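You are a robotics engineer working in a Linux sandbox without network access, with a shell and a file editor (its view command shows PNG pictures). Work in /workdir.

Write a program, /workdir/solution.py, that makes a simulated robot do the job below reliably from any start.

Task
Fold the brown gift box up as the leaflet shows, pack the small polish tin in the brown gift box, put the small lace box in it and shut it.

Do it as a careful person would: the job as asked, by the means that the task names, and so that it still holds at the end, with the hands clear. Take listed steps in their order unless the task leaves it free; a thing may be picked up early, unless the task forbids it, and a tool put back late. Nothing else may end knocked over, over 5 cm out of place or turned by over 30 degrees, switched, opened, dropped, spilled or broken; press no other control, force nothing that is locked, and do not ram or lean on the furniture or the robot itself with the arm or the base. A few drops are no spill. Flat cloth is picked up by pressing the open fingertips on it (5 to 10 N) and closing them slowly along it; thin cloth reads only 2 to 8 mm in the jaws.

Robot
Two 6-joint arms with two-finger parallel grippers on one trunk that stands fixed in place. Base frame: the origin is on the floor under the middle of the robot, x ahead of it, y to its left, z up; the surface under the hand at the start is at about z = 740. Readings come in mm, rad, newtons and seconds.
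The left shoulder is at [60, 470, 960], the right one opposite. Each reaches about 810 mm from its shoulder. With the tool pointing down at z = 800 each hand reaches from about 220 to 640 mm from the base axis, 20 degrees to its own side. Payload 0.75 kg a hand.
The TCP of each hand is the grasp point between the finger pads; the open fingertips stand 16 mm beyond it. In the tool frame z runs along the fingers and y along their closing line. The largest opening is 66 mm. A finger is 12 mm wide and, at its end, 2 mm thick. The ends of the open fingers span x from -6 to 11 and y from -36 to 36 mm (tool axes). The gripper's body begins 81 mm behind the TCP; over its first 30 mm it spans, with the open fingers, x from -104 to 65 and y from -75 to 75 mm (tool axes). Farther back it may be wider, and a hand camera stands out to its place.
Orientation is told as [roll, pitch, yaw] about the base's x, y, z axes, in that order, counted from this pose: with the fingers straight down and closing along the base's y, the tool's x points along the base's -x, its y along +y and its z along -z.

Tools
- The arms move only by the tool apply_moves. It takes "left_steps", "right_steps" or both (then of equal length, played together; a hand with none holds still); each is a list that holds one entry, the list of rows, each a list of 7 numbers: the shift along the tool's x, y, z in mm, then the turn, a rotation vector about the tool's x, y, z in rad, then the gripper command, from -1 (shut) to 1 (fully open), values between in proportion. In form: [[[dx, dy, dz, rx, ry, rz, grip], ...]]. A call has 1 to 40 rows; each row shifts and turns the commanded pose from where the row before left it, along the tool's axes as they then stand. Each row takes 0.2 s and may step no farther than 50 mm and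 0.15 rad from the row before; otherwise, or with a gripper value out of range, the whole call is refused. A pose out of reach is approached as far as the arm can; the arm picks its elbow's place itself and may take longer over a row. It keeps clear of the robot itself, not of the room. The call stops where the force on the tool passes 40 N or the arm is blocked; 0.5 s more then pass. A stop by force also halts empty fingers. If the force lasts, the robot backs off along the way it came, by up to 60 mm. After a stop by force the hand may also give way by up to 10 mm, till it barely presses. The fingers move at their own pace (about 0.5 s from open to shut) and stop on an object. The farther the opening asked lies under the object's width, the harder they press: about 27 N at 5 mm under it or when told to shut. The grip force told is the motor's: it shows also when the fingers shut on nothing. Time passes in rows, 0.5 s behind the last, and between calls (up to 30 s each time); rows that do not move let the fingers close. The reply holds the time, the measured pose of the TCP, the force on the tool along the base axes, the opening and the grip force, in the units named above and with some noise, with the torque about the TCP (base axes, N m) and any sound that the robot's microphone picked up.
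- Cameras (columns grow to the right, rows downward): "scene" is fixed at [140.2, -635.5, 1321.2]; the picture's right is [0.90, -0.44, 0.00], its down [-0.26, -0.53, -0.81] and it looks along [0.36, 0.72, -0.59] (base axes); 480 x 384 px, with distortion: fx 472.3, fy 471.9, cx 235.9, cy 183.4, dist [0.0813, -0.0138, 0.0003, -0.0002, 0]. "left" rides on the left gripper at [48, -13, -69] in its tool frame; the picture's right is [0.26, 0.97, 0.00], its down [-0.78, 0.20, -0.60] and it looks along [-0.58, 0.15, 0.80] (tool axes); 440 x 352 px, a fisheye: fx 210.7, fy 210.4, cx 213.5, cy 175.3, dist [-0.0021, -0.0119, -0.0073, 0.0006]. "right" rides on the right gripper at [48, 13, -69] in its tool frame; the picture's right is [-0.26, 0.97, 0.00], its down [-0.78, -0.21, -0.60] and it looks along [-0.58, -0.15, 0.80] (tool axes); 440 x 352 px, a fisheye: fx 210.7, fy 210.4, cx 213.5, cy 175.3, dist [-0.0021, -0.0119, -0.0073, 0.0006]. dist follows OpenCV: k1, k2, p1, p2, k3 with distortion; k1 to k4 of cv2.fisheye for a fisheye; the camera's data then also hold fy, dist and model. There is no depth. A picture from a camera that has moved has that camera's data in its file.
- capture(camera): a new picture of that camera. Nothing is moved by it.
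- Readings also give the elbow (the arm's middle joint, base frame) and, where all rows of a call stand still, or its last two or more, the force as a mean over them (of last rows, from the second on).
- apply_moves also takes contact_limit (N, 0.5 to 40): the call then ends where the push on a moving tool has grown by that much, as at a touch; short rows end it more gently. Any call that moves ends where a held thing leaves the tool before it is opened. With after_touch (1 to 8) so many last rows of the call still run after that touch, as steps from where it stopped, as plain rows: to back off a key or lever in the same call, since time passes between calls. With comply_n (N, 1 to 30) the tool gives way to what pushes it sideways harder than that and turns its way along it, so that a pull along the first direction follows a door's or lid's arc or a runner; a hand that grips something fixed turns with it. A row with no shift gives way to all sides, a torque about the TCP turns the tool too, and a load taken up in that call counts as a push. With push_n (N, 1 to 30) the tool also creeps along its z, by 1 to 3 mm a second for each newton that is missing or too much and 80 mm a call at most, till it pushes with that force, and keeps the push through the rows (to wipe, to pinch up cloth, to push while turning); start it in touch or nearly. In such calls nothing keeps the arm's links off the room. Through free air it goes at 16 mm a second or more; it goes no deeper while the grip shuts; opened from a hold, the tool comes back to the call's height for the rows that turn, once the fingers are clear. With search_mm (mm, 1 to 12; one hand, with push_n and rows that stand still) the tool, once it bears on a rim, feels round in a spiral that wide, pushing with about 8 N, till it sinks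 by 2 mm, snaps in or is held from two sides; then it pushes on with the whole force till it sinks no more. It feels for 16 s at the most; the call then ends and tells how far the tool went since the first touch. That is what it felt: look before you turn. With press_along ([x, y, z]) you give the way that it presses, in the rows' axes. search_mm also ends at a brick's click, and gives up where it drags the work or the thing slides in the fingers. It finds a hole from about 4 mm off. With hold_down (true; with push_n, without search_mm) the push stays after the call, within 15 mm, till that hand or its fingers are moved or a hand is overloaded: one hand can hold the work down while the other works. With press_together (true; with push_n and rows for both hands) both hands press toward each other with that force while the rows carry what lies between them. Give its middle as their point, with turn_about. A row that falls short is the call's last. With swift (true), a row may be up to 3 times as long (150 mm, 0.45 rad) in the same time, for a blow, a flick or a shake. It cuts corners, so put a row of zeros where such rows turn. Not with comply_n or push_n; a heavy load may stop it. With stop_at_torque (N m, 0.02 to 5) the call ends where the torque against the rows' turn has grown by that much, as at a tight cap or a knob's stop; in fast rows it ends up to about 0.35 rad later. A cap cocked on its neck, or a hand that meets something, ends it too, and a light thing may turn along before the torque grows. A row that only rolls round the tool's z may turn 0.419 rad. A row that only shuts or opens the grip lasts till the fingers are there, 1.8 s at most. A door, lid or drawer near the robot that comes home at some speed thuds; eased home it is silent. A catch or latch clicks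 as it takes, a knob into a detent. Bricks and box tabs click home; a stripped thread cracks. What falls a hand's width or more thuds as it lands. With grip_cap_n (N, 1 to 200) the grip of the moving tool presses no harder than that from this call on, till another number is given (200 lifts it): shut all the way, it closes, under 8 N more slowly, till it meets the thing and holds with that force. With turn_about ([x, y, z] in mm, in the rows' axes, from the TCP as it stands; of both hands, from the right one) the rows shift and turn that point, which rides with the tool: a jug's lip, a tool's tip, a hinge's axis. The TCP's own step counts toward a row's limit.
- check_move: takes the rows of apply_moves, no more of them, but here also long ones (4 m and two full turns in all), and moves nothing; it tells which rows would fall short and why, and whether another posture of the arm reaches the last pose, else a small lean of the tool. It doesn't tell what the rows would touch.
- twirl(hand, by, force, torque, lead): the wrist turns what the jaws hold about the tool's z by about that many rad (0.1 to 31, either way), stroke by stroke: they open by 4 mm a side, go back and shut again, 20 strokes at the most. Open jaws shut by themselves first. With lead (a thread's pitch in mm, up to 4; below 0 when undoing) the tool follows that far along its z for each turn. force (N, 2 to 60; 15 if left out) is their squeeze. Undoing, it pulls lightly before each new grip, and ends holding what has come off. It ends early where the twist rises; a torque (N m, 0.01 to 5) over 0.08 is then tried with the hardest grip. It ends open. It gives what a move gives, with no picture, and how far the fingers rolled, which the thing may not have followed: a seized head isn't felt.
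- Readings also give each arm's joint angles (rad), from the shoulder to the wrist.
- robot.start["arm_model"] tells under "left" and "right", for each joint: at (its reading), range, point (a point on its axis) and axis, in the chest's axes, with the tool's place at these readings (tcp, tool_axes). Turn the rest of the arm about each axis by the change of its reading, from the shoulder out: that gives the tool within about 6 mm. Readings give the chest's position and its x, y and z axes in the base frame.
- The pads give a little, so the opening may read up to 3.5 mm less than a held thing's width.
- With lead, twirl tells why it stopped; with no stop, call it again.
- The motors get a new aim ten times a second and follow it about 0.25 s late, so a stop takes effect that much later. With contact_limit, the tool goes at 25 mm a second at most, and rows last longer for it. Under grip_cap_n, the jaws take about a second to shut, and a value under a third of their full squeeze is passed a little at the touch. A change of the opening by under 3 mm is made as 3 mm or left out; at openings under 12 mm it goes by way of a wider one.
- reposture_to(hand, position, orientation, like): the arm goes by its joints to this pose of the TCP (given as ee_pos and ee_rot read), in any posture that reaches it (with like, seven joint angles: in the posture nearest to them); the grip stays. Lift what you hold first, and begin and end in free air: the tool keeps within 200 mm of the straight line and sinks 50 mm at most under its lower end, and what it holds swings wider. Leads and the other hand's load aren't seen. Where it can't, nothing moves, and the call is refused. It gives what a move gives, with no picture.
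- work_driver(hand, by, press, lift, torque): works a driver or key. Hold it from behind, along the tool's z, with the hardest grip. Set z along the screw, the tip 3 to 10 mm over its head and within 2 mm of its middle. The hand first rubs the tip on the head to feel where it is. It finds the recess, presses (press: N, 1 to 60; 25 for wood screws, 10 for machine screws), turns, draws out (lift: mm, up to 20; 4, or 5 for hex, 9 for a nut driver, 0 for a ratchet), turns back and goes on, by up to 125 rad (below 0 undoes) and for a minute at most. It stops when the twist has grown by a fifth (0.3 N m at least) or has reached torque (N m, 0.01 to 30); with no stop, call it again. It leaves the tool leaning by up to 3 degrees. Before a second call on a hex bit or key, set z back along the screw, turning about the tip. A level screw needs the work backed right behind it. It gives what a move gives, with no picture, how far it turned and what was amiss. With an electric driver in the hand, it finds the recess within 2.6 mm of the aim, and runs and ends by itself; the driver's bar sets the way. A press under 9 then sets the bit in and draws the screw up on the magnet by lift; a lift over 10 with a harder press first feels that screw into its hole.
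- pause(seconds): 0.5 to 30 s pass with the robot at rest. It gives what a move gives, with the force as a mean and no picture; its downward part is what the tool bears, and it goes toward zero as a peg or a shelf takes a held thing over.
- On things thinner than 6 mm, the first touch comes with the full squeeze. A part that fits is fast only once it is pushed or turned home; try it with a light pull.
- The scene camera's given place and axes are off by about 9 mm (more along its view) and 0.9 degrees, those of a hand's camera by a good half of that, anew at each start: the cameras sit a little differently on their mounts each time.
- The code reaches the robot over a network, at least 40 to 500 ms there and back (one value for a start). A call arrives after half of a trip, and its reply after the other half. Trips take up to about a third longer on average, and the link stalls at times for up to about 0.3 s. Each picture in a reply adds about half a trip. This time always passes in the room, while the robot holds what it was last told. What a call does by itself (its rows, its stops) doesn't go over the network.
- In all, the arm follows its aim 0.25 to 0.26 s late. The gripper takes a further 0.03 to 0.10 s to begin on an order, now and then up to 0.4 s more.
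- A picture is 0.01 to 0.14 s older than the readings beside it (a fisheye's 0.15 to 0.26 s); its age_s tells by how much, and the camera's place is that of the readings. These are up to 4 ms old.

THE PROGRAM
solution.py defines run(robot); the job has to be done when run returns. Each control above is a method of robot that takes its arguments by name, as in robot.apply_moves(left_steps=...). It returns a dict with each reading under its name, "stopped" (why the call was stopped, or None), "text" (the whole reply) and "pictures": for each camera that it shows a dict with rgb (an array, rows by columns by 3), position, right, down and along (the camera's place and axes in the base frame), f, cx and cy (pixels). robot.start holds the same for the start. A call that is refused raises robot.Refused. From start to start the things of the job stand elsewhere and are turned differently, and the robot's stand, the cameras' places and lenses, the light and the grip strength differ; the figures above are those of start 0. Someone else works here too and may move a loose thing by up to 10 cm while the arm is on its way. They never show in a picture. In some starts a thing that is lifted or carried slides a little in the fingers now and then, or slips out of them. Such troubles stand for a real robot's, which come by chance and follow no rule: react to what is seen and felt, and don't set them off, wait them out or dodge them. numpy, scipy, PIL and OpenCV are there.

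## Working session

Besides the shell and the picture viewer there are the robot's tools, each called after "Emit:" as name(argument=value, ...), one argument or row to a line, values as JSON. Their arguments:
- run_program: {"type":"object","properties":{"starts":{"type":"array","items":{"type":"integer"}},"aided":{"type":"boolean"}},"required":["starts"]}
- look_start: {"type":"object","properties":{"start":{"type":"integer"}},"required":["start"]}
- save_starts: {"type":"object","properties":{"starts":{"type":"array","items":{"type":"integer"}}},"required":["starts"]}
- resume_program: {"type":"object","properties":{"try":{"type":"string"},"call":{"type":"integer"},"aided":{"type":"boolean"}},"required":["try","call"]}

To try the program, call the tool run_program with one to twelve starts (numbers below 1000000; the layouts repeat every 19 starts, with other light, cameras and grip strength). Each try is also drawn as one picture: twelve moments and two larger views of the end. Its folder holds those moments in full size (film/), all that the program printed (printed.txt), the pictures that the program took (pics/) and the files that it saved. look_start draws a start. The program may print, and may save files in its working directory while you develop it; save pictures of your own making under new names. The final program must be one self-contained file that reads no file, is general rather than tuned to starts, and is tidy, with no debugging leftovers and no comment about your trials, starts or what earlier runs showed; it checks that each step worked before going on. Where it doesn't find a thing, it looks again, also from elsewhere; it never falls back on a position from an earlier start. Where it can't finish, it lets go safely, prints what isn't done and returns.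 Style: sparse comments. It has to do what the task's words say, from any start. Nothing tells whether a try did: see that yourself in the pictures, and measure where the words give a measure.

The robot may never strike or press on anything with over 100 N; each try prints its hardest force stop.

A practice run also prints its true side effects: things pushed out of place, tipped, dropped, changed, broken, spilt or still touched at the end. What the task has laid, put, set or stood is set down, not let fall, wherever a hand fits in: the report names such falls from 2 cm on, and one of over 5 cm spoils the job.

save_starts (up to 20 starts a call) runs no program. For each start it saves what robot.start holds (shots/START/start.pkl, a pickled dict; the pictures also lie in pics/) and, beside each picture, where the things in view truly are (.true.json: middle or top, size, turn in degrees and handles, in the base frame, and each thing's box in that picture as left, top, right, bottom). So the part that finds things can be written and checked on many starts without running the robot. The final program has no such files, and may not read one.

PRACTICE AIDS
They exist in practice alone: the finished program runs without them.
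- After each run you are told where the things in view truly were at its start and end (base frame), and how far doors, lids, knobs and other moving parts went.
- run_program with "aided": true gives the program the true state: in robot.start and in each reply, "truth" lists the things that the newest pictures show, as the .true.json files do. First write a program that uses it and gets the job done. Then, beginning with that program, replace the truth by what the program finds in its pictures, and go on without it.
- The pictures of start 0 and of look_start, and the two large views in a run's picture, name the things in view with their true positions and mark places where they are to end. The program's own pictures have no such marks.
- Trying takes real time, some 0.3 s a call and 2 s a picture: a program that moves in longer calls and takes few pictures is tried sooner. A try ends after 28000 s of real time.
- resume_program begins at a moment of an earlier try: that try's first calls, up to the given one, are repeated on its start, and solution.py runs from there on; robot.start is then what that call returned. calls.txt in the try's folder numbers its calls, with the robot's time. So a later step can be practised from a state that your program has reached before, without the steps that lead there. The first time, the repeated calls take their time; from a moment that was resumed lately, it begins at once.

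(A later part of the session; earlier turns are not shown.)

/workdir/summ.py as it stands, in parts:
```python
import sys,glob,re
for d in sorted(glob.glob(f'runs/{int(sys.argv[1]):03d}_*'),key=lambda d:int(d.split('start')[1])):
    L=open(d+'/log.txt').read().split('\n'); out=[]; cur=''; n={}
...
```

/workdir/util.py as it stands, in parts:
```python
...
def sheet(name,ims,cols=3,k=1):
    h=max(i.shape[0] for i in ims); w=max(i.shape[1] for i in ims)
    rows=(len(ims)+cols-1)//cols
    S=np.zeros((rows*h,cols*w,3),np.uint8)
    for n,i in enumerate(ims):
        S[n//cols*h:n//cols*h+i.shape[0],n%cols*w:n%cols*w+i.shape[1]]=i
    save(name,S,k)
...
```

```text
truly, at the start (base frame, mm): brown gift box middle [385.0, 43.0, 741.0], turned -169.0 degrees; small polish tin middle [360.0, 317.0, 749.0], turned -43.0 degrees; brown gift box inside top [385.0, 42.0, 743.0], turned -169.0 degrees; small lace box middle [488.0, 260.0, 749.0], turned -112.0 degrees; shoe cream jar middle [378.0, 455.0, 766.0], turned -85.0 degrees; shoe cream jar middle [463.0, 455.0, 766.0], turned -100.0 degrees; foot rest middle [403.0, 540.0, 753.0], turned 0.0 degrees; shoe cream jar middle [548.0, 455.0, 766.0], turned -70.0 degrees; thumb nut middle [528.0, 540.0, 747.0], turned 0.0 degrees; brown gift box right side middle [276.0, 21.0, 741.0], turned to 0.0 degrees (shut 90.0, open 0.0); brown gift box right back ear middle [294.0, -67.0, 741.0], turned to 0.0 degrees (shut 90.0, open 0.0); top rail middle [463.0, 630.0, 751.0], turned 0.0 degrees; thumb nut middle [588.0, 540.0, 747.0], turned 0.0 degrees; brown gift box back wall middle [403.0, -46.0, 741.0], turned to -0.0 degrees (shut 90.0, open 0.0); brown gift box right front ear middle [258.0, 112.0, 741.0], turned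 to -0.0 degrees (shut 90.0, open 0.0); brown gift box right lid wing middle [323.0, -152.0, 741.0], turned to 0.0 degrees (shut 90.0, open 0.0)
truly, at the end (base frame, mm): brown gift box middle [417.0, 57.0, 741.0], turned 147.0 degrees; brown gift box right lid wing middle [348.0, 96.0, 769.0], turned to 98.2 degrees (shut 90.0, open 0.0); brown gift box right side middle [345.0, 104.0, 766.0], turned to 90.0 degrees (shut 90.0, open 0.0); brown gift box back wall middle [380.0, 0.0, 766.0], turned to 87.6 degrees (shut 90.0, open 0.0); brown gift box wall top middle [452.0, 110.0, 790.0], turned to 88.3 degrees (shut 90.0, open 0.0); brown gift box lid middle [414.0, 51.0, 787.0], turned to 94.6 degrees (shut 90.0, open 0.0); brown gift box inner wall middle [450.0, 107.0, 766.0], turned to 90.8 degrees (shut 90.0, open 0.0); brown gift box front wall middle [454.0, 113.0, 766.0], turned to 89.4 degrees (shut 90.0, open 0.0); brown gift box left side middle [489.0, 9.0, 766.0], turned to 90.7 degrees (shut 90.0, open 0.0); shoe cream jar middle [378.0, 455.0, 766.0], turned -85.0 degrees; shoe cream jar middle [463.0, 455.0, 766.0], turned -100.0 degrees; leaflet middle [705.0, 89.0, 873.0], turned -92.0 degrees; shoe cream jar middle [548.0, 455.0, 766.0], turned -70.0 degrees
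truly, parts that move: brown gift box right side turns from 90 (shut) to 0 (open) degrees: 0 at the start, 0 to 160.3 on the way, 90 at the end; brown gift box right back ear turns from 90 (shut) to 0 (open) degrees: 0 at the start, -77.1 to 154.7 on the way, 89.4 at the end; brown gift box back wall turns from 90 (shut) to 0 (open) degrees: -0 at the start, -1.6 to 90.6 on the way, 87.6 at the end; brown gift box right front ear turns from 90 (shut) to 0 (open) degrees: -0 at the start, -77.1 to 155.5 on the way, 89.6 at the end; brown gift box right lid wing turns from 90 (shut) to 0 (open) degrees: 0 at the start, 0 to 165 on the way, 98.2 at the end; brown gift box left front ear turns from 90 (shut) to 0 (open) degrees: -0 at the start, -72.5 to 155.5 on the way, 89.6 at the end; brown gift box wall top turns from 90 (shut) to 0 (open) degrees: -0 at the start, -0 to 98 on the way, 88.3 at the end; brown gift box front wall turns from 90 (shut) to 0 (open) degrees: -0 at the start, -0 to 90.5 on the way, 89.4 at the end
The box is folded, packed and shut.

start 200: the program ran to its end; ended at 1439 s after 436 calls; force stops 0; side effects: none; picture: runs/078_start200/film.png
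truly, at the start (base frame, mm): brown gift box middle [430.0, 29.0, 741.0], turned -166.0 degrees; small polish tin middle [361.0, 319.0, 749.0], turned -104.0 degrees; brown gift box inside top [431.0, 27.0, 743.0], turned -166.0 degrees; small lace box middle [478.0, 315.0, 749.0], turned -120.0 degrees; brown gift box right side middle [323.0, 2.0, 741.0], turned to 0.0 degrees (shut 90.0, open 0.0); brown gift box right back ear middle [345.0, -86.0, 741.0], turned to 0.0 degrees (shut 90.0, open 0.0); brown gift box right front ear middle [301.0, 91.0, 741.0], turned to -0.0 degrees (shut 90.0, open 0.0); brown gift box right lid wing middle [377.0, -169.0, 741.0], turned to 0.0 degrees (shut 90.0, open 0.0); shoe cream jar middle [378.0, 455.0, 766.0], turned -85.0 degrees; brown gift box back wall middle [453.0, -59.0, 741.0], turned to -0.0 degrees (shut 90.0, open 0.0); shoe cream jar middle [463.0, 455.0, 766.0], turned -100.0 degrees; brown gift box inner wall middle [395.0, 169.0, 741.0], turned to -0.0 degrees (shut 90.0, open 0.0); brown gift box front wall middle [408.0, 117.0, 741.0], turned to -0.0 degrees (shut 90.0, open 0.0); brown gift box lid middle [474.0, -142.0, 741.0], turned to -0.0 degrees (shut 90.0, open 0.0); brown gift box wall top middle [401.0, 143.0, 741.0], turned to -0.0 degrees (shut 90.0, open 0.0); shoe cream jar middle [548.0, 455.0, 766.0], turned -70.0 degrees
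truly, at the end (base frame, mm): brown gift box right lid wing middle [352.0, 106.0, 771.0], turned to 94.8 degrees (shut 90.0, open 0.0); brown gift box right side middle [350.0, 113.0, 766.0], turned to 91.0 degrees (shut 90.0, open 0.0); brown gift box lid middle [417.0, 59.0, 789.0], turned to 93.2 degrees (shut 90.0, open 0.0); brown gift box wall top middle [457.0, 117.0, 790.0], turned to 86.6 degrees (shut 90.0, open 0.0); brown gift box back wall middle [383.0, 9.0, 766.0], turned to 87.5 degrees (shut 90.0, open 0.0); brown gift box inner wall middle [455.0, 114.0, 766.0], turned to 92.5 degrees (shut 90.0, open 0.0); brown gift box front wall middle [459.0, 120.0, 766.0], turned to 89.4 degrees (shut 90.0, open 0.0); brown gift box left lid wing middle [484.0, 17.0, 771.0], turned to 99.0 degrees (shut 90.0, open 0.0); brown gift box left side middle [493.0, 16.0, 766.0], turned to 90.3 degrees (shut 90.0, open 0.0); shoe cream jar middle [378.0, 455.0, 766.0], turned -85.0 degrees; shoe cream jar middle [463.0, 455.0, 766.0], turned -100.0 degrees; shoe cream jar middle [548.0, 455.0, 766.0], turned -70.0 degrees; foot rest middle [403.0, 540.0, 753.0], turned 0.0 degrees
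truly, parts that move: brown gift box right side turns from 90 (shut) to 0 (open) degrees: 0 at the start, 0 to 159.5 on the way, 91 at the end; brown gift box right back ear turns from 90 (shut) to 0 (open) degrees: 0 at the start, -74.5 to 155 on the way, 89.5 at the end; brown gift box right front ear turns from 90 (shut) to 0 (open) degrees: -0 at the start, -74.5 to 155.7 on the way, 89.6 at the end; brown gift box right lid wing turns from 90 (shut) to 0 (open) degrees: 0 at the start, 0 to 159.3 on the way, 94.8 at the end; brown gift box back wall turns from 90 (shut) to 0 (open) degrees: -0 at the start, -1.8 to 90.6 on the way, 87.5 at the end; brown gift box inner wall turns from 90 (shut) to 0 (open) degrees: -0 at the start, -0 to 111.1 on the way, 92.5 at the end; brown gift box front wall turns from 90 (shut) to 0 (open) degrees: -0 at the start, -0 to 90.5 on the way, 89.4 at the end; brown gift box lid turns from 90 (shut) to 0 (open) degrees: -0 at the start, -0 to 93.2 on the way, 93.2 at the end
The box is folded, packed and shut.

start 201: the program ran to its end; ended at 1346 s after 434 calls; force stops 0; side effects: none; picture: runs/078_start201/film.png
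truly, at the start (base frame, mm): brown gift box middle [445.0, 28.0, 741.0], turned 153.0 degrees; small polish tin middle [405.0, 280.0, 749.0], turned -75.0 degrees; brown gift box inside top [444.0, 26.0, 743.0], turned 153.0 degrees; small lace box middle [537.0, 282.0, 749.0], turned -76.0 degrees; brown gift box right lid wing middle [274.0, -86.0, 741.0], turned to 0.0 degrees (shut 90.0, open 0.0); brown gift box right back ear middle [305.0, -2.0, 741.0], turned to 0.0 degrees (shut 90.0, open 0.0); brown gift box lid middle [364.0, -129.0, 741.0], turned to -0.0 degrees (shut 90.0, open 0.0); brown gift box back wall middle [403.0, -53.0, 741.0], turned to -0.0 degrees (shut 90.0, open 0.0); brown gift box right side middle [346.0, 79.0, 741.0], turned to -0.0 degrees (shut 90.0, open 0.0); brown gift box lid flap middle [327.0, -201.0, 741.0], turned to 0.0 degrees (shut 90.0, open 0.0); brown gift box left lid wing middle [451.0, -177.0, 741.0], turned to 0.0 degrees (shut 90.0, open 0.0); shoe cream jar middle [428.0, 405.0, 766.0], turned -85.0 degrees; brown gift box left back ear middle [501.0, -103.0, 741.0], turned to 0.0 degrees (shut 90.0, open 0.0); brown gift box right front ear middle [389.0, 161.0, 741.0], turned to -0.0 degrees (shut 90.0, open 0.0); shoe cream jar middle [513.0, 405.0, 766.0], turned -100.0 degrees; brown gift box front wall middle [486.0, 109.0, 741.0], turned to -0.0 degrees (shut 90.0, open 0.0)
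truly, at the end (base frame, mm): brown gift box right lid wing middle [345.0, 109.0, 773.0], turned to 96.5 degrees (shut 90.0, open 0.0); brown gift box right side middle [342.0, 116.0, 766.0], turned to 89.6 degrees (shut 90.0, open 0.0); brown gift box back wall middle [369.0, 10.0, 766.0], turned to 87.3 degrees (shut 90.0, open 0.0); brown gift box lid middle [406.0, 58.0, 791.0], turned to 91.6 degrees (shut 90.0, open 0.0); brown gift box wall top middle [449.0, 114.0, 789.0], turned to 93.2 degrees (shut 90.0, open 0.0); brown gift box lid flap middle [444.0, 107.0, 772.0], turned to 87.9 degrees (shut 90.0, open 0.0); brown gift box inner wall middle [447.0, 111.0, 765.0], turned to 85.9 degrees (shut 90.0, open 0.0); brown gift box front wall middle [451.0, 116.0, 766.0], turned to 89.4 degrees (shut 90.0, open 0.0); brown gift box left side middle [479.0, 10.0, 766.0], turned to 90.1 degrees (shut 90.0, open 0.0); shoe cream jar middle [428.0, 405.0, 766.0], turned -85.0 degrees; shoe cream jar middle [513.0, 405.0, 766.0], turned -100.0 degrees; foot rest middle [453.0, 490.0, 753.0], turned 0.0 degrees; shoe cream jar middle [598.0, 405.0, 766.0], turned -70.0 degrees
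truly, parts that move: brown gift box right lid wing turns from 90 (shut) to 0 (open) degrees: 0 at the start, 0 to 162.7 on the way, 96.5 at the end; brown gift box right back ear turns from 90 (shut) to 0 (open) degrees: 0 at the start, -70.3 to 154.8 on the way, 89.4 at the end; brown gift box lid turns from 90 (shut) to 0 (open) degrees: -0 at the start, -0.1 to 91.6 on the way, 91.6 at the end; brown gift box back wall turns from 90 (shut) to 0 (open) degrees: -0 at the start, -2 to 90.6 on the way, 87.3 at the end; brown gift box right side turns from 90 (shut) to 0 (open) degrees: -0 at the start, -0 to 158.2 on the way, 89.6 at the end; brown gift box lid flap turns from 90 (shut) to 0 (open) degrees: 0 at the start, 0 to 124.9 on the way, 87.9 at the end; brown gift box left lid wing turns from 90 (shut) to 0 (open) degrees: 0 at the start, 0 to 170.4 on the way, 101.4 at the end; brown gift box left back ear turns from 90 (shut) to 0 (open) degrees: 0 at the start, -52.8 to 154.6 on the way, 89.4 at the end
The box is folded, packed and shut.
```

```bash
cd /workdir; cmp solution.py old/solution_run78.py && echo same; for s in 190 198; do ls runs/078_start$s/pics | tail -14 | tr '\n' ' '; echo; ls runs/078_start$s/film | tr '\n' ' '; echo; done
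```

```text
same
450_left.json 450_left.png 451_right.json 451_right.png 463_left.json 463_left.png 483_left.json 483_left.png 484_right.json 484_right.png 495_left.json 495_left.png 496_right.json 496_right.png 
00_0s.png 01_50s.png 02_97s.png 03_134s.png 04_197s.png 05_305s.png 06_444s.png 07_627s.png 08_867s.png 09_1022s.png 10_1194s.png 11_1375s.png 
613_right.json 613_right.png 615_left.json 615_left.png 618_right.json 618_right.png 631_left.json 631_left.png 632_right.json 632_right.png 634_left.json 634_left.png 637_right.json 637_right.png 
00_0s.png 01_62s.png 02_110s.png 03_167s.png 04_249s.png 05_384s.png 06_653s.png 07_909s.png 08_1195s.png 09_1399s.png 10_1642s.png 11_1850s.png 
```

View /workdir/runs/078_start198/film.png

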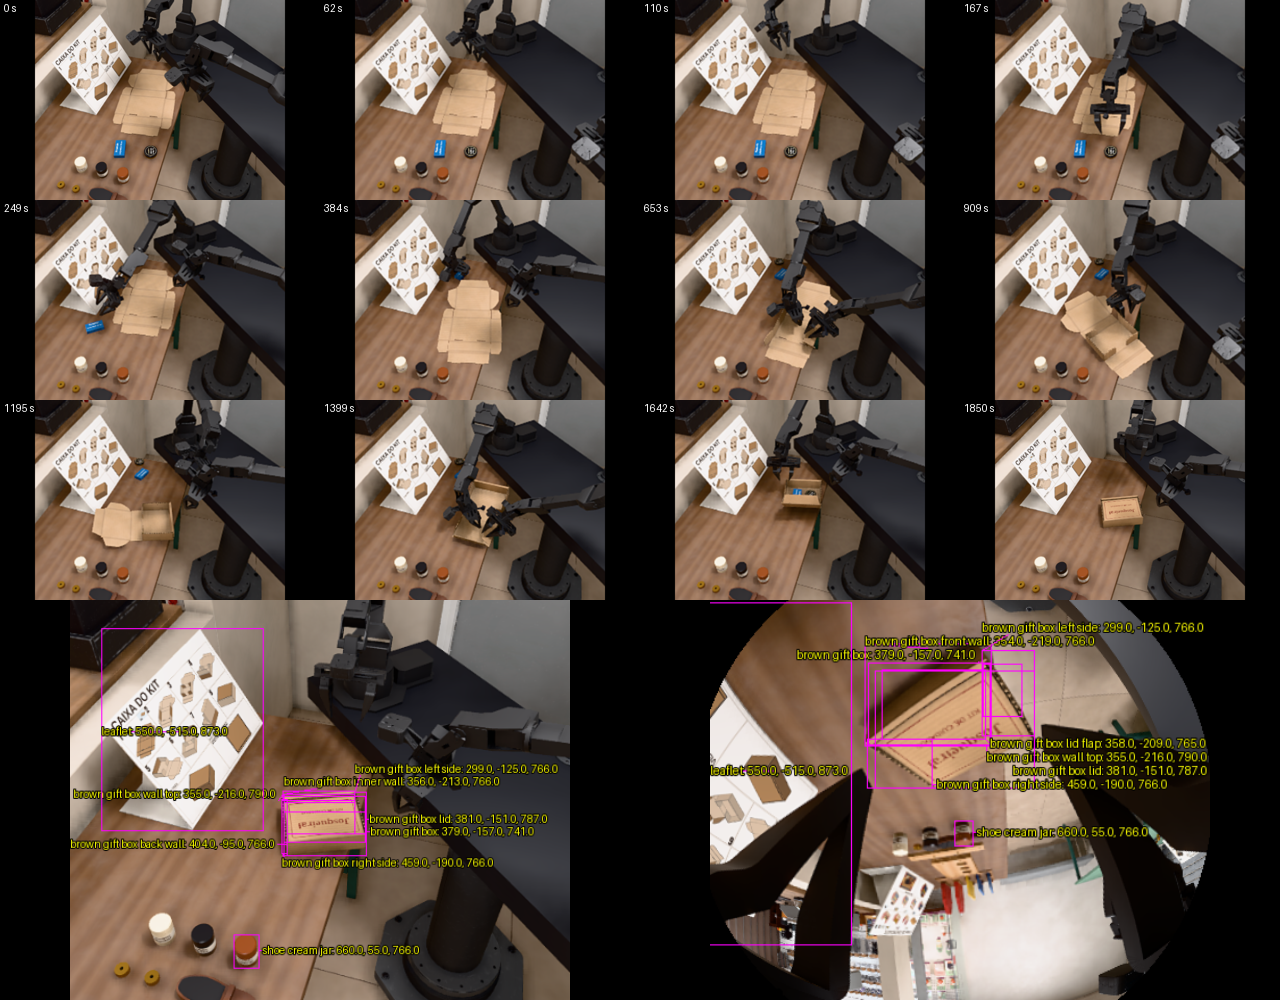

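```bash
cd /workdir && cat > endsheet.py <<'E'
"""python3 endsheet.py RUN: for each start the last look into the open box and the end view -> v/a.png"""
import sys,glob,re,numpy as np,cv2
from PIL import Image
from util import sheet
ims=[]
for d in sorted(glob.glob(f'runs/{int(sys.argv[1]):03d}_*'),key=lambda d:int(d.split('start')[1])):
    P=sorted(glob.glob(d+'/pics/*.png'),key=lambda p:int(p.split('/')[-1].split('_')[0]))
    def blue(p):
        a=np.asarray(Image.open(p).convert('RGB')).astype(int); return ((a[...,2]-a[...,0]>70)&(a[...,2]>110)).sum()
    p=[p for p in P[-24:] if blue(p)>900][-1]
    a=cv2.resize(np.asarray(Image.open(p).convert('RGB')),(300,240),interpolation=cv2.INTER_AREA)
    b=cv2.resize(np.asarray(Image.open(sorted(glob.glob(d+'/film/*.png'))[-1]).convert('RGB')),(300,240),interpolation=cv2.INTER_AREA)
    im=np.ascontiguousarray(np.hstack([a,b])); cv2.putText(im,d.split('_')[1]+' '+p.split('/')[-1],(3,14),0,.5,(255,255,0),1); ims.append(im)
sheet('a',ims,3)
E
python3 endsheet.py 78
```

```text
(no output)
```

View /workdir/v/a.png

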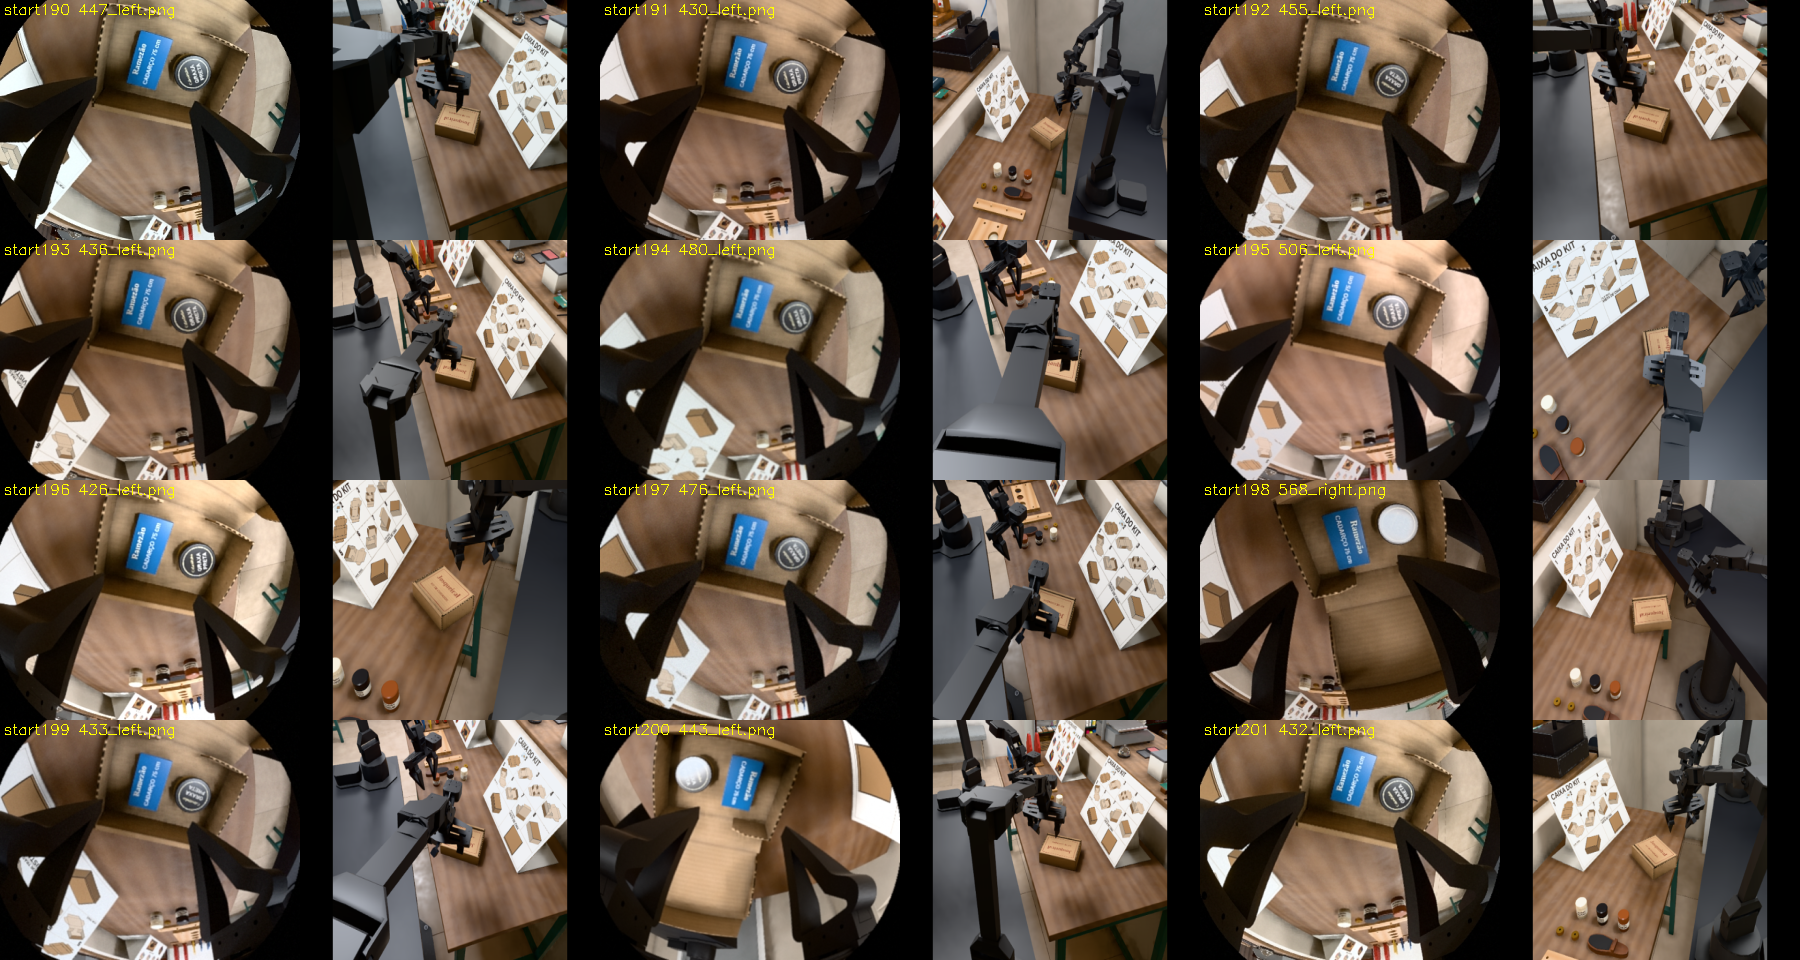

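```bash
cd /workdir; python3 - <<'E'
import glob,numpy as np,cv2
from PIL import Image
from util import sheet
ims=[]
for s,lo,hi in((198,548,568),(200,425,443)):
    P=[p for p in sorted(glob.glob(f'runs/078_start{s}/pics/*.png'),key=lambda p:int(p.split('/')[-1].split('_')[0])) if lo<=int(p.split('/')[-1].split('_')[0])<=hi][-4:]
    for p in P:
        im=np.ascontiguousarray(np.asarray(Image.open(p).convert('RGB'))); cv2.putText(im,f'{s} '+p.split('/')[-1],(3,14),0,.5,(255,255,0),1); ims.append(im)
sheet('a',ims,4)
E
ls v | head -50
```

```text
a.png
b.png
o0.pkl
o0.txt
o1.pkl
o1.txt
spots.pkl
tins.pklTraceback (most recent call last):
  File "<stdin>", line 8, in <module>
cv2.error: OpenCV(4.12.0) :-1: error: (-5:Bad argument) in function 'putText'
> Overload resolution failed:
>  - img marked as output argument, but provided NumPy array marked as readonly
>  - Expected Ptr<cv::UMat> for argument 'img'
```

View /workdir/v/a.png

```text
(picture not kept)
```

```bash
cd /workdir && python3 - <<'E'
import glob,numpy as np,cv2
from PIL import Image
from util import sheet
ims=[]
for s,lo,hi in((198,548,572),(200,425,447)):
    P=[p for p in sorted(glob.glob(f'runs/078_start{s}/pics/*.png'),key=lambda p:int(p.split('/')[-1].split('_')[0])) if lo<=int(p.split('/')[-1].split('_')[0])<=hi][-4:]
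    for p in P:
        im=np.array(Image.open(p).convert('RGB')); cv2.putText(im,f'{s} '+p.split('/')[-1],(3,14),0,.5,(255,255,0),1); ims.append(im)
sheet('b',ims,4)
E
```

```text
(no output)
```

View /workdir/v/b.png

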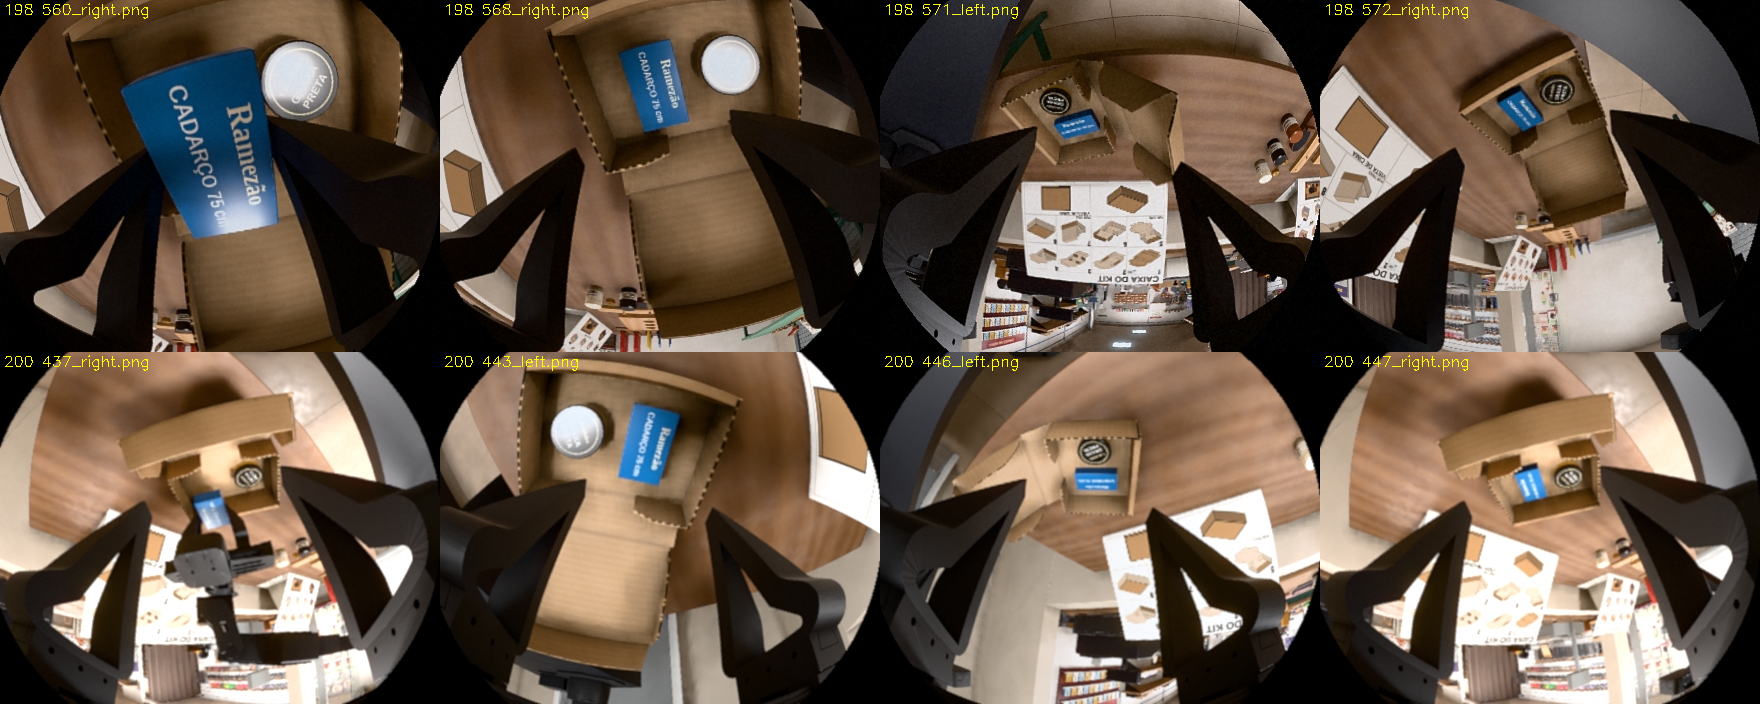

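Emit:
run_program(
  starts=[202,203,204,205,206,207,208,209,210,211,212,213],
)

```text
start 202: the program ran to its end; ended at 1471 s after 438 calls; force stops 0; side effects: none; picture: runs/079_start202/film.png
truly, at the start (base frame, mm): brown gift box middle [385.0, 47.0, 741.0], turned -164.0 degrees; small polish tin middle [379.0, 316.0, 749.0], turned -85.0 degrees; brown gift box inside top [386.0, 45.0, 743.0], turned -164.0 degrees; small lace box middle [499.0, 287.0, 749.0], turned -61.0 degrees; brown gift box back wall middle [410.0, -40.0, 741.0], turned to -0.0 degrees (shut 90.0, open 0.0); brown gift box right back ear middle [304.0, -71.0, 741.0], turned to 0.0 degrees (shut 90.0, open 0.0); brown gift box right side middle [279.0, 16.0, 741.0], turned to 0.0 degrees (shut 90.0, open 0.0); shoe cream jar middle [378.0, 455.0, 766.0], turned -85.0 degrees; brown gift box right lid wing middle [339.0, -153.0, 741.0], turned to 0.0 degrees (shut 90.0, open 0.0); brown gift box lid middle [434.0, -123.0, 741.0], turned to -0.0 degrees (shut 90.0, open 0.0); shoe cream jar middle [463.0, 455.0, 766.0], turned -100.0 degrees; brown gift box front wall middle [360.0, 134.0, 741.0], turned to -0.0 degrees (shut 90.0, open 0.0); brown gift box right front ear middle [253.0, 105.0, 741.0], turned to -0.0 degrees (shut 90.0, open 0.0); brown gift box left back ear middle [516.0, -9.0, 741.0], turned to 0.0 degrees (shut 90.0, open 0.0); brown gift box left side middle [491.0, 78.0, 741.0], turned to 0.0 degrees (shut 90.0, open 0.0); brown gift box wall top middle [352.0, 160.0, 741.0], turned to -0.0 degrees (shut 90.0, open 0.0)
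truly, at the end (base frame, mm): brown gift box right lid wing middle [349.0, 100.0, 770.0], turned to 96.9 degrees (shut 90.0, open 0.0); brown gift box right side middle [347.0, 107.0, 766.0], turned to 91.6 degrees (shut 90.0, open 0.0); brown gift box wall top middle [454.0, 113.0, 790.0], turned to 87.4 degrees (shut 90.0, open 0.0); brown gift box lid middle [415.0, 54.0, 788.0], turned to 93.7 degrees (shut 90.0, open 0.0); brown gift box back wall middle [382.0, 4.0, 766.0], turned to 87.5 degrees (shut 90.0, open 0.0); brown gift box inner wall middle [451.0, 110.0, 766.0], turned to 91.8 degrees (shut 90.0, open 0.0); brown gift box front wall middle [455.0, 116.0, 766.0], turned to 89.4 degrees (shut 90.0, open 0.0); brown gift box left side middle [491.0, 13.0, 766.0], turned to 91.2 degrees (shut 90.0, open 0.0); shoe cream jar middle [378.0, 455.0, 766.0], turned -85.0 degrees; shoe cream jar middle [463.0, 455.0, 766.0], turned -100.0 degrees; shoe cream jar middle [548.0, 455.0, 766.0], turned -70.0 degrees; foot rest middle [403.0, 540.0, 753.0], turned 0.0 degrees
truly, parts that move: brown gift box back wall turns from 90 (shut) to 0 (open) degrees: -0 at the start, -1.8 to 90.6 on the way, 87.5 at the end; brown gift box right back ear turns from 90 (shut) to 0 (open) degrees: 0 at the start, -73.1 to 154.8 on the way, 89.5 at the end; brown gift box right side turns from 90 (shut) to 0 (open) degrees: 0 at the start, 0 to 159.1 on the way, 91.6 at the end; brown gift box right lid wing turns from 90 (shut) to 0 (open) degrees: 0 at the start, 0 to 162.6 on the way, 96.9 at the end; brown gift box lid turns from 90 (shut) to 0 (open) degrees: -0 at the start, -0.1 to 93.7 on the way, 93.7 at the end; brown gift box front wall turns from 90 (shut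) to 0 (open) degrees: -0 at the start, -0 to 90.5 on the way, 89.4 at the end; brown gift box right front ear turns from 90 (shut) to 0 (open) degrees: -0 at the start, -73.2 to 154.4 on the way, 89.6 at the end; brown gift box left back ear turns from 90 (shut) to 0 (open) degrees: 0 at the start, -67.8 to 153.6 on the way, 89.5 at the end
The box is folded, packed and shut.

start 203: the program ran to its end; ended at 1384 s after 445 calls; force stops 0; side effects: none; picture: runs/079_start203/film.png
truly, at the start (base frame, mm): brown gift box middle [486.0, 26.0, 741.0], turned -179.0 degrees; small polish tin middle [333.0, 327.0, 749.0], turned -91.0 degrees; brown gift box inside top [486.0, 25.0, 743.0], turned -179.0 degrees; small lace box middle [501.0, 317.0, 749.0], turned -102.0 degrees; shoe cream jar middle [378.0, 455.0, 766.0], turned -85.0 degrees; shoe cream jar middle [463.0, 455.0, 766.0], turned -100.0 degrees; brown gift box right side middle [376.0, 25.0, 741.0], turned to 0.0 degrees (shut 90.0, open 0.0); brown gift box right back ear middle [377.0, -65.0, 741.0], turned to 0.0 degrees (shut 90.0, open 0.0); brown gift box right front ear middle [375.0, 118.0, 741.0], turned to -0.0 degrees (shut 90.0, open 0.0); brown gift box inner wall middle [485.0, 171.0, 741.0], turned to -0.0 degrees (shut 90.0, open 0.0); foot rest middle [403.0, 540.0, 753.0], turned 0.0 degrees; brown gift box right lid wing middle [388.0, -154.0, 741.0], turned to 0.0 degrees (shut 90.0, open 0.0); shoe cream jar middle [548.0, 455.0, 766.0], turned -70.0 degrees; brown gift box wall top middle [485.0, 145.0, 741.0], turned to -0.0 degrees (shut 90.0, open 0.0); brown gift box back wall middle [487.0, -64.0, 741.0], turned to -0.0 degrees (shut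 90.0, open 0.0); brown gift box front wall middle [485.0, 117.0, 741.0], turned to -0.0 degrees (shut 90.0, open 0.0)
truly, at the end (base frame, mm): brown gift box right side middle [348.0, 112.0, 766.0], turned to 91.5 degrees (shut 90.0, open 0.0); brown gift box back wall middle [381.0, 7.0, 766.0], turned to 87.5 degrees (shut 90.0, open 0.0); brown gift box lid middle [415.0, 57.0, 788.0], turned to 93.7 degrees (shut 90.0, open 0.0); brown gift box wall top middle [455.0, 116.0, 790.0], turned to 88.5 degrees (shut 90.0, open 0.0); brown gift box inner wall middle [453.0, 112.0, 766.0], turned to 90.7 degrees (shut 90.0, open 0.0); brown gift box front wall middle [457.0, 118.0, 766.0], turned to 89.4 degrees (shut 90.0, open 0.0); brown gift box left side middle [491.0, 14.0, 766.0], turned to 90.2 degrees (shut 90.0, open 0.0); shoe cream jar middle [378.0, 455.0, 766.0], turned -85.0 degrees; shoe cream jar middle [463.0, 455.0, 766.0], turned -100.0 degrees; shoe cream jar middle [548.0, 455.0, 766.0], turned -70.0 degrees; foot rest middle [403.0, 540.0, 753.0], turned 0.0 degrees
truly, parts that move: brown gift box right side turns from 90 (shut) to 0 (open) degrees: 0 at the start, 0 to 159.5 on the way, 91.5 at the end; brown gift box right back ear turns from 90 (shut) to 0 (open) degrees: 0 at the start, -74.3 to 154.1 on the way, 89.5 at the end; brown gift box right front ear turns from 90 (shut) to 0 (open) degrees: -0 at the start, -74.3 to 155.8 on the way, 89.6 at the end; brown gift box inner wall turns from 90 (shut) to 0 (open) degrees: -0 at the start, -0 to 112.4 on the way, 90.7 at the end; brown gift box right lid wing turns from 90 (shut) to 0 (open) degrees: 0 at the start, 0 to 165 on the way, 98.2 at the end; brown gift box wall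 top turns from 90 (shut) to 0 (open) degrees: -0 at the start, -0 to 97.2 on the way, 88.5 at the end; brown gift box back wall turns from 90 (shut) to 0 (open) degrees: -0 at the start, -1.7 to 90.5 on the way, 87.5 at the end; brown gift box front wall turns from 90 (shut) to 0 (open) degrees: -0 at the start, -0 to 90.5 on the way, 89.4 at the end
The box is folded, packed and shut.

start 204: the program ran to its end; ended at 1451 s after 470 calls; force stops 0; side effects: none; picture: runs/079_start204/film.png
truly, at the start (base frame, mm): brown gift box middle [400.0, 22.0, 741.0], turned 156.0 degrees; small polish tin middle [379.0, 288.0, 749.0], turned -45.0 degrees; brown gift box inside top [400.0, 20.0, 743.0], turned 156.0 degrees; small lace box middle [524.0, 310.0, 749.0], turned -80.0 degrees; brown gift box back wall middle [363.0, -61.0, 741.0], turned to -0.0 degrees (shut 90.0, open 0.0); brown gift box right back ear middle [263.0, -15.0, 741.0], turned to 0.0 degrees (shut 90.0, open 0.0); brown gift box right side middle [299.0, 67.0, 741.0], turned to -0.0 degrees (shut 90.0, open 0.0); brown gift box lid middle [328.0, -139.0, 741.0], turned to -0.0 degrees (shut 90.0, open 0.0); shoe cream jar middle [463.0, 455.0, 766.0], turned -100.0 degrees; shoe cream jar middle [378.0, 455.0, 766.0], turned -85.0 degrees; brown gift box right lid wing middle [236.0, -101.0, 741.0], turned to 0.0 degrees (shut 90.0, open 0.0); brown gift box left back ear middle [464.0, -106.0, 741.0], turned to 0.0 degrees (shut 90.0, open 0.0); brown gift box left side middle [501.0, -24.0, 741.0], turned to -0.0 degrees (shut 90.0, open 0.0); brown gift box front wall middle [437.0, 104.0, 741.0], turned to -0.0 degrees (shut 90.0, open 0.0); brown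 gift box left lid wing middle [418.0, -183.0, 741.0], turned to 0.0 degrees (shut 90.0, open 0.0); shoe cream jar middle [548.0, 455.0, 766.0], turned -70.0 degrees
truly, at the end (base frame, mm): brown gift box right lid wing middle [354.0, 105.0, 771.0], turned to 97.2 degrees (shut 90.0, open 0.0); brown gift box right side middle [351.0, 112.0, 766.0], turned to 90.8 degrees (shut 90.0, open 0.0); brown gift box lid middle [417.0, 56.0, 789.0], turned to 93.0 degrees (shut 90.0, open 0.0); brown gift box back wall middle [381.0, 7.0, 766.0], turned to 87.5 degrees (shut 90.0, open 0.0); brown gift box wall top middle [458.0, 113.0, 790.0], turned to 87.2 degrees (shut 90.0, open 0.0); brown gift box inner wall middle [456.0, 110.0, 766.0], turned to 92.0 degrees (shut 90.0, open 0.0); brown gift box front wall middle [460.0, 116.0, 766.0], turned to 89.4 degrees (shut 90.0, open 0.0); brown gift box left side middle [491.0, 11.0, 766.0], turned to 90.2 degrees (shut 90.0, open 0.0); shoe cream jar middle [378.0, 455.0, 766.0], turned -85.0 degrees; shoe cream jar middle [463.0, 455.0, 766.0], turned -100.0 degrees; shoe cream jar middle [548.0, 455.0, 766.0], turned -70.0 degrees; foot rest middle [403.0, 540.0, 753.0], turned 0.0 degrees
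truly, parts that move: brown gift box back wall turns from 90 (shut) to 0 (open) degrees: -0 at the start, -1.7 to 90.6 on the way, 87.5 at the end; brown gift box right back ear turns from 90 (shut) to 0 (open) degrees: 0 at the start, -76.2 to 155.2 on the way, 89.5 at the end; brown gift box right side turns from 90 (shut) to 0 (open) degrees: -0 at the start, -0 to 160.1 on the way, 90.8 at the end; brown gift box lid turns from 90 (shut) to 0 (open) degrees: -0 at the start, -0.2 to 93 on the way, 93 at the end; brown gift box right lid wing turns from 90 (shut) to 0 (open) degrees: 0 at the start, 0 to 163.2 on the way, 97.2 at the end; brown gift box left back ear turns from 90 (shut) to 0 (open) degrees: 0 at the start, -75.6 to 153.3 on the way, 89.4 at the end; brown gift box left side turns from 90 (shut) to 0 (open) degrees: -0 at the start, -0 to 159.8 on the way, 90.2 at the end; brown gift box front wall turns from 90 (shut) to 0 (open) degrees: -0 at the start, -0 to 90.5 on the way, 89.4 at the end
The box is folded, packed and shut.

start 205: the program ran to its end; ended at 1781 s after 532 calls; force stops 0; side effects: none; picture: runs/079_start205/film.png
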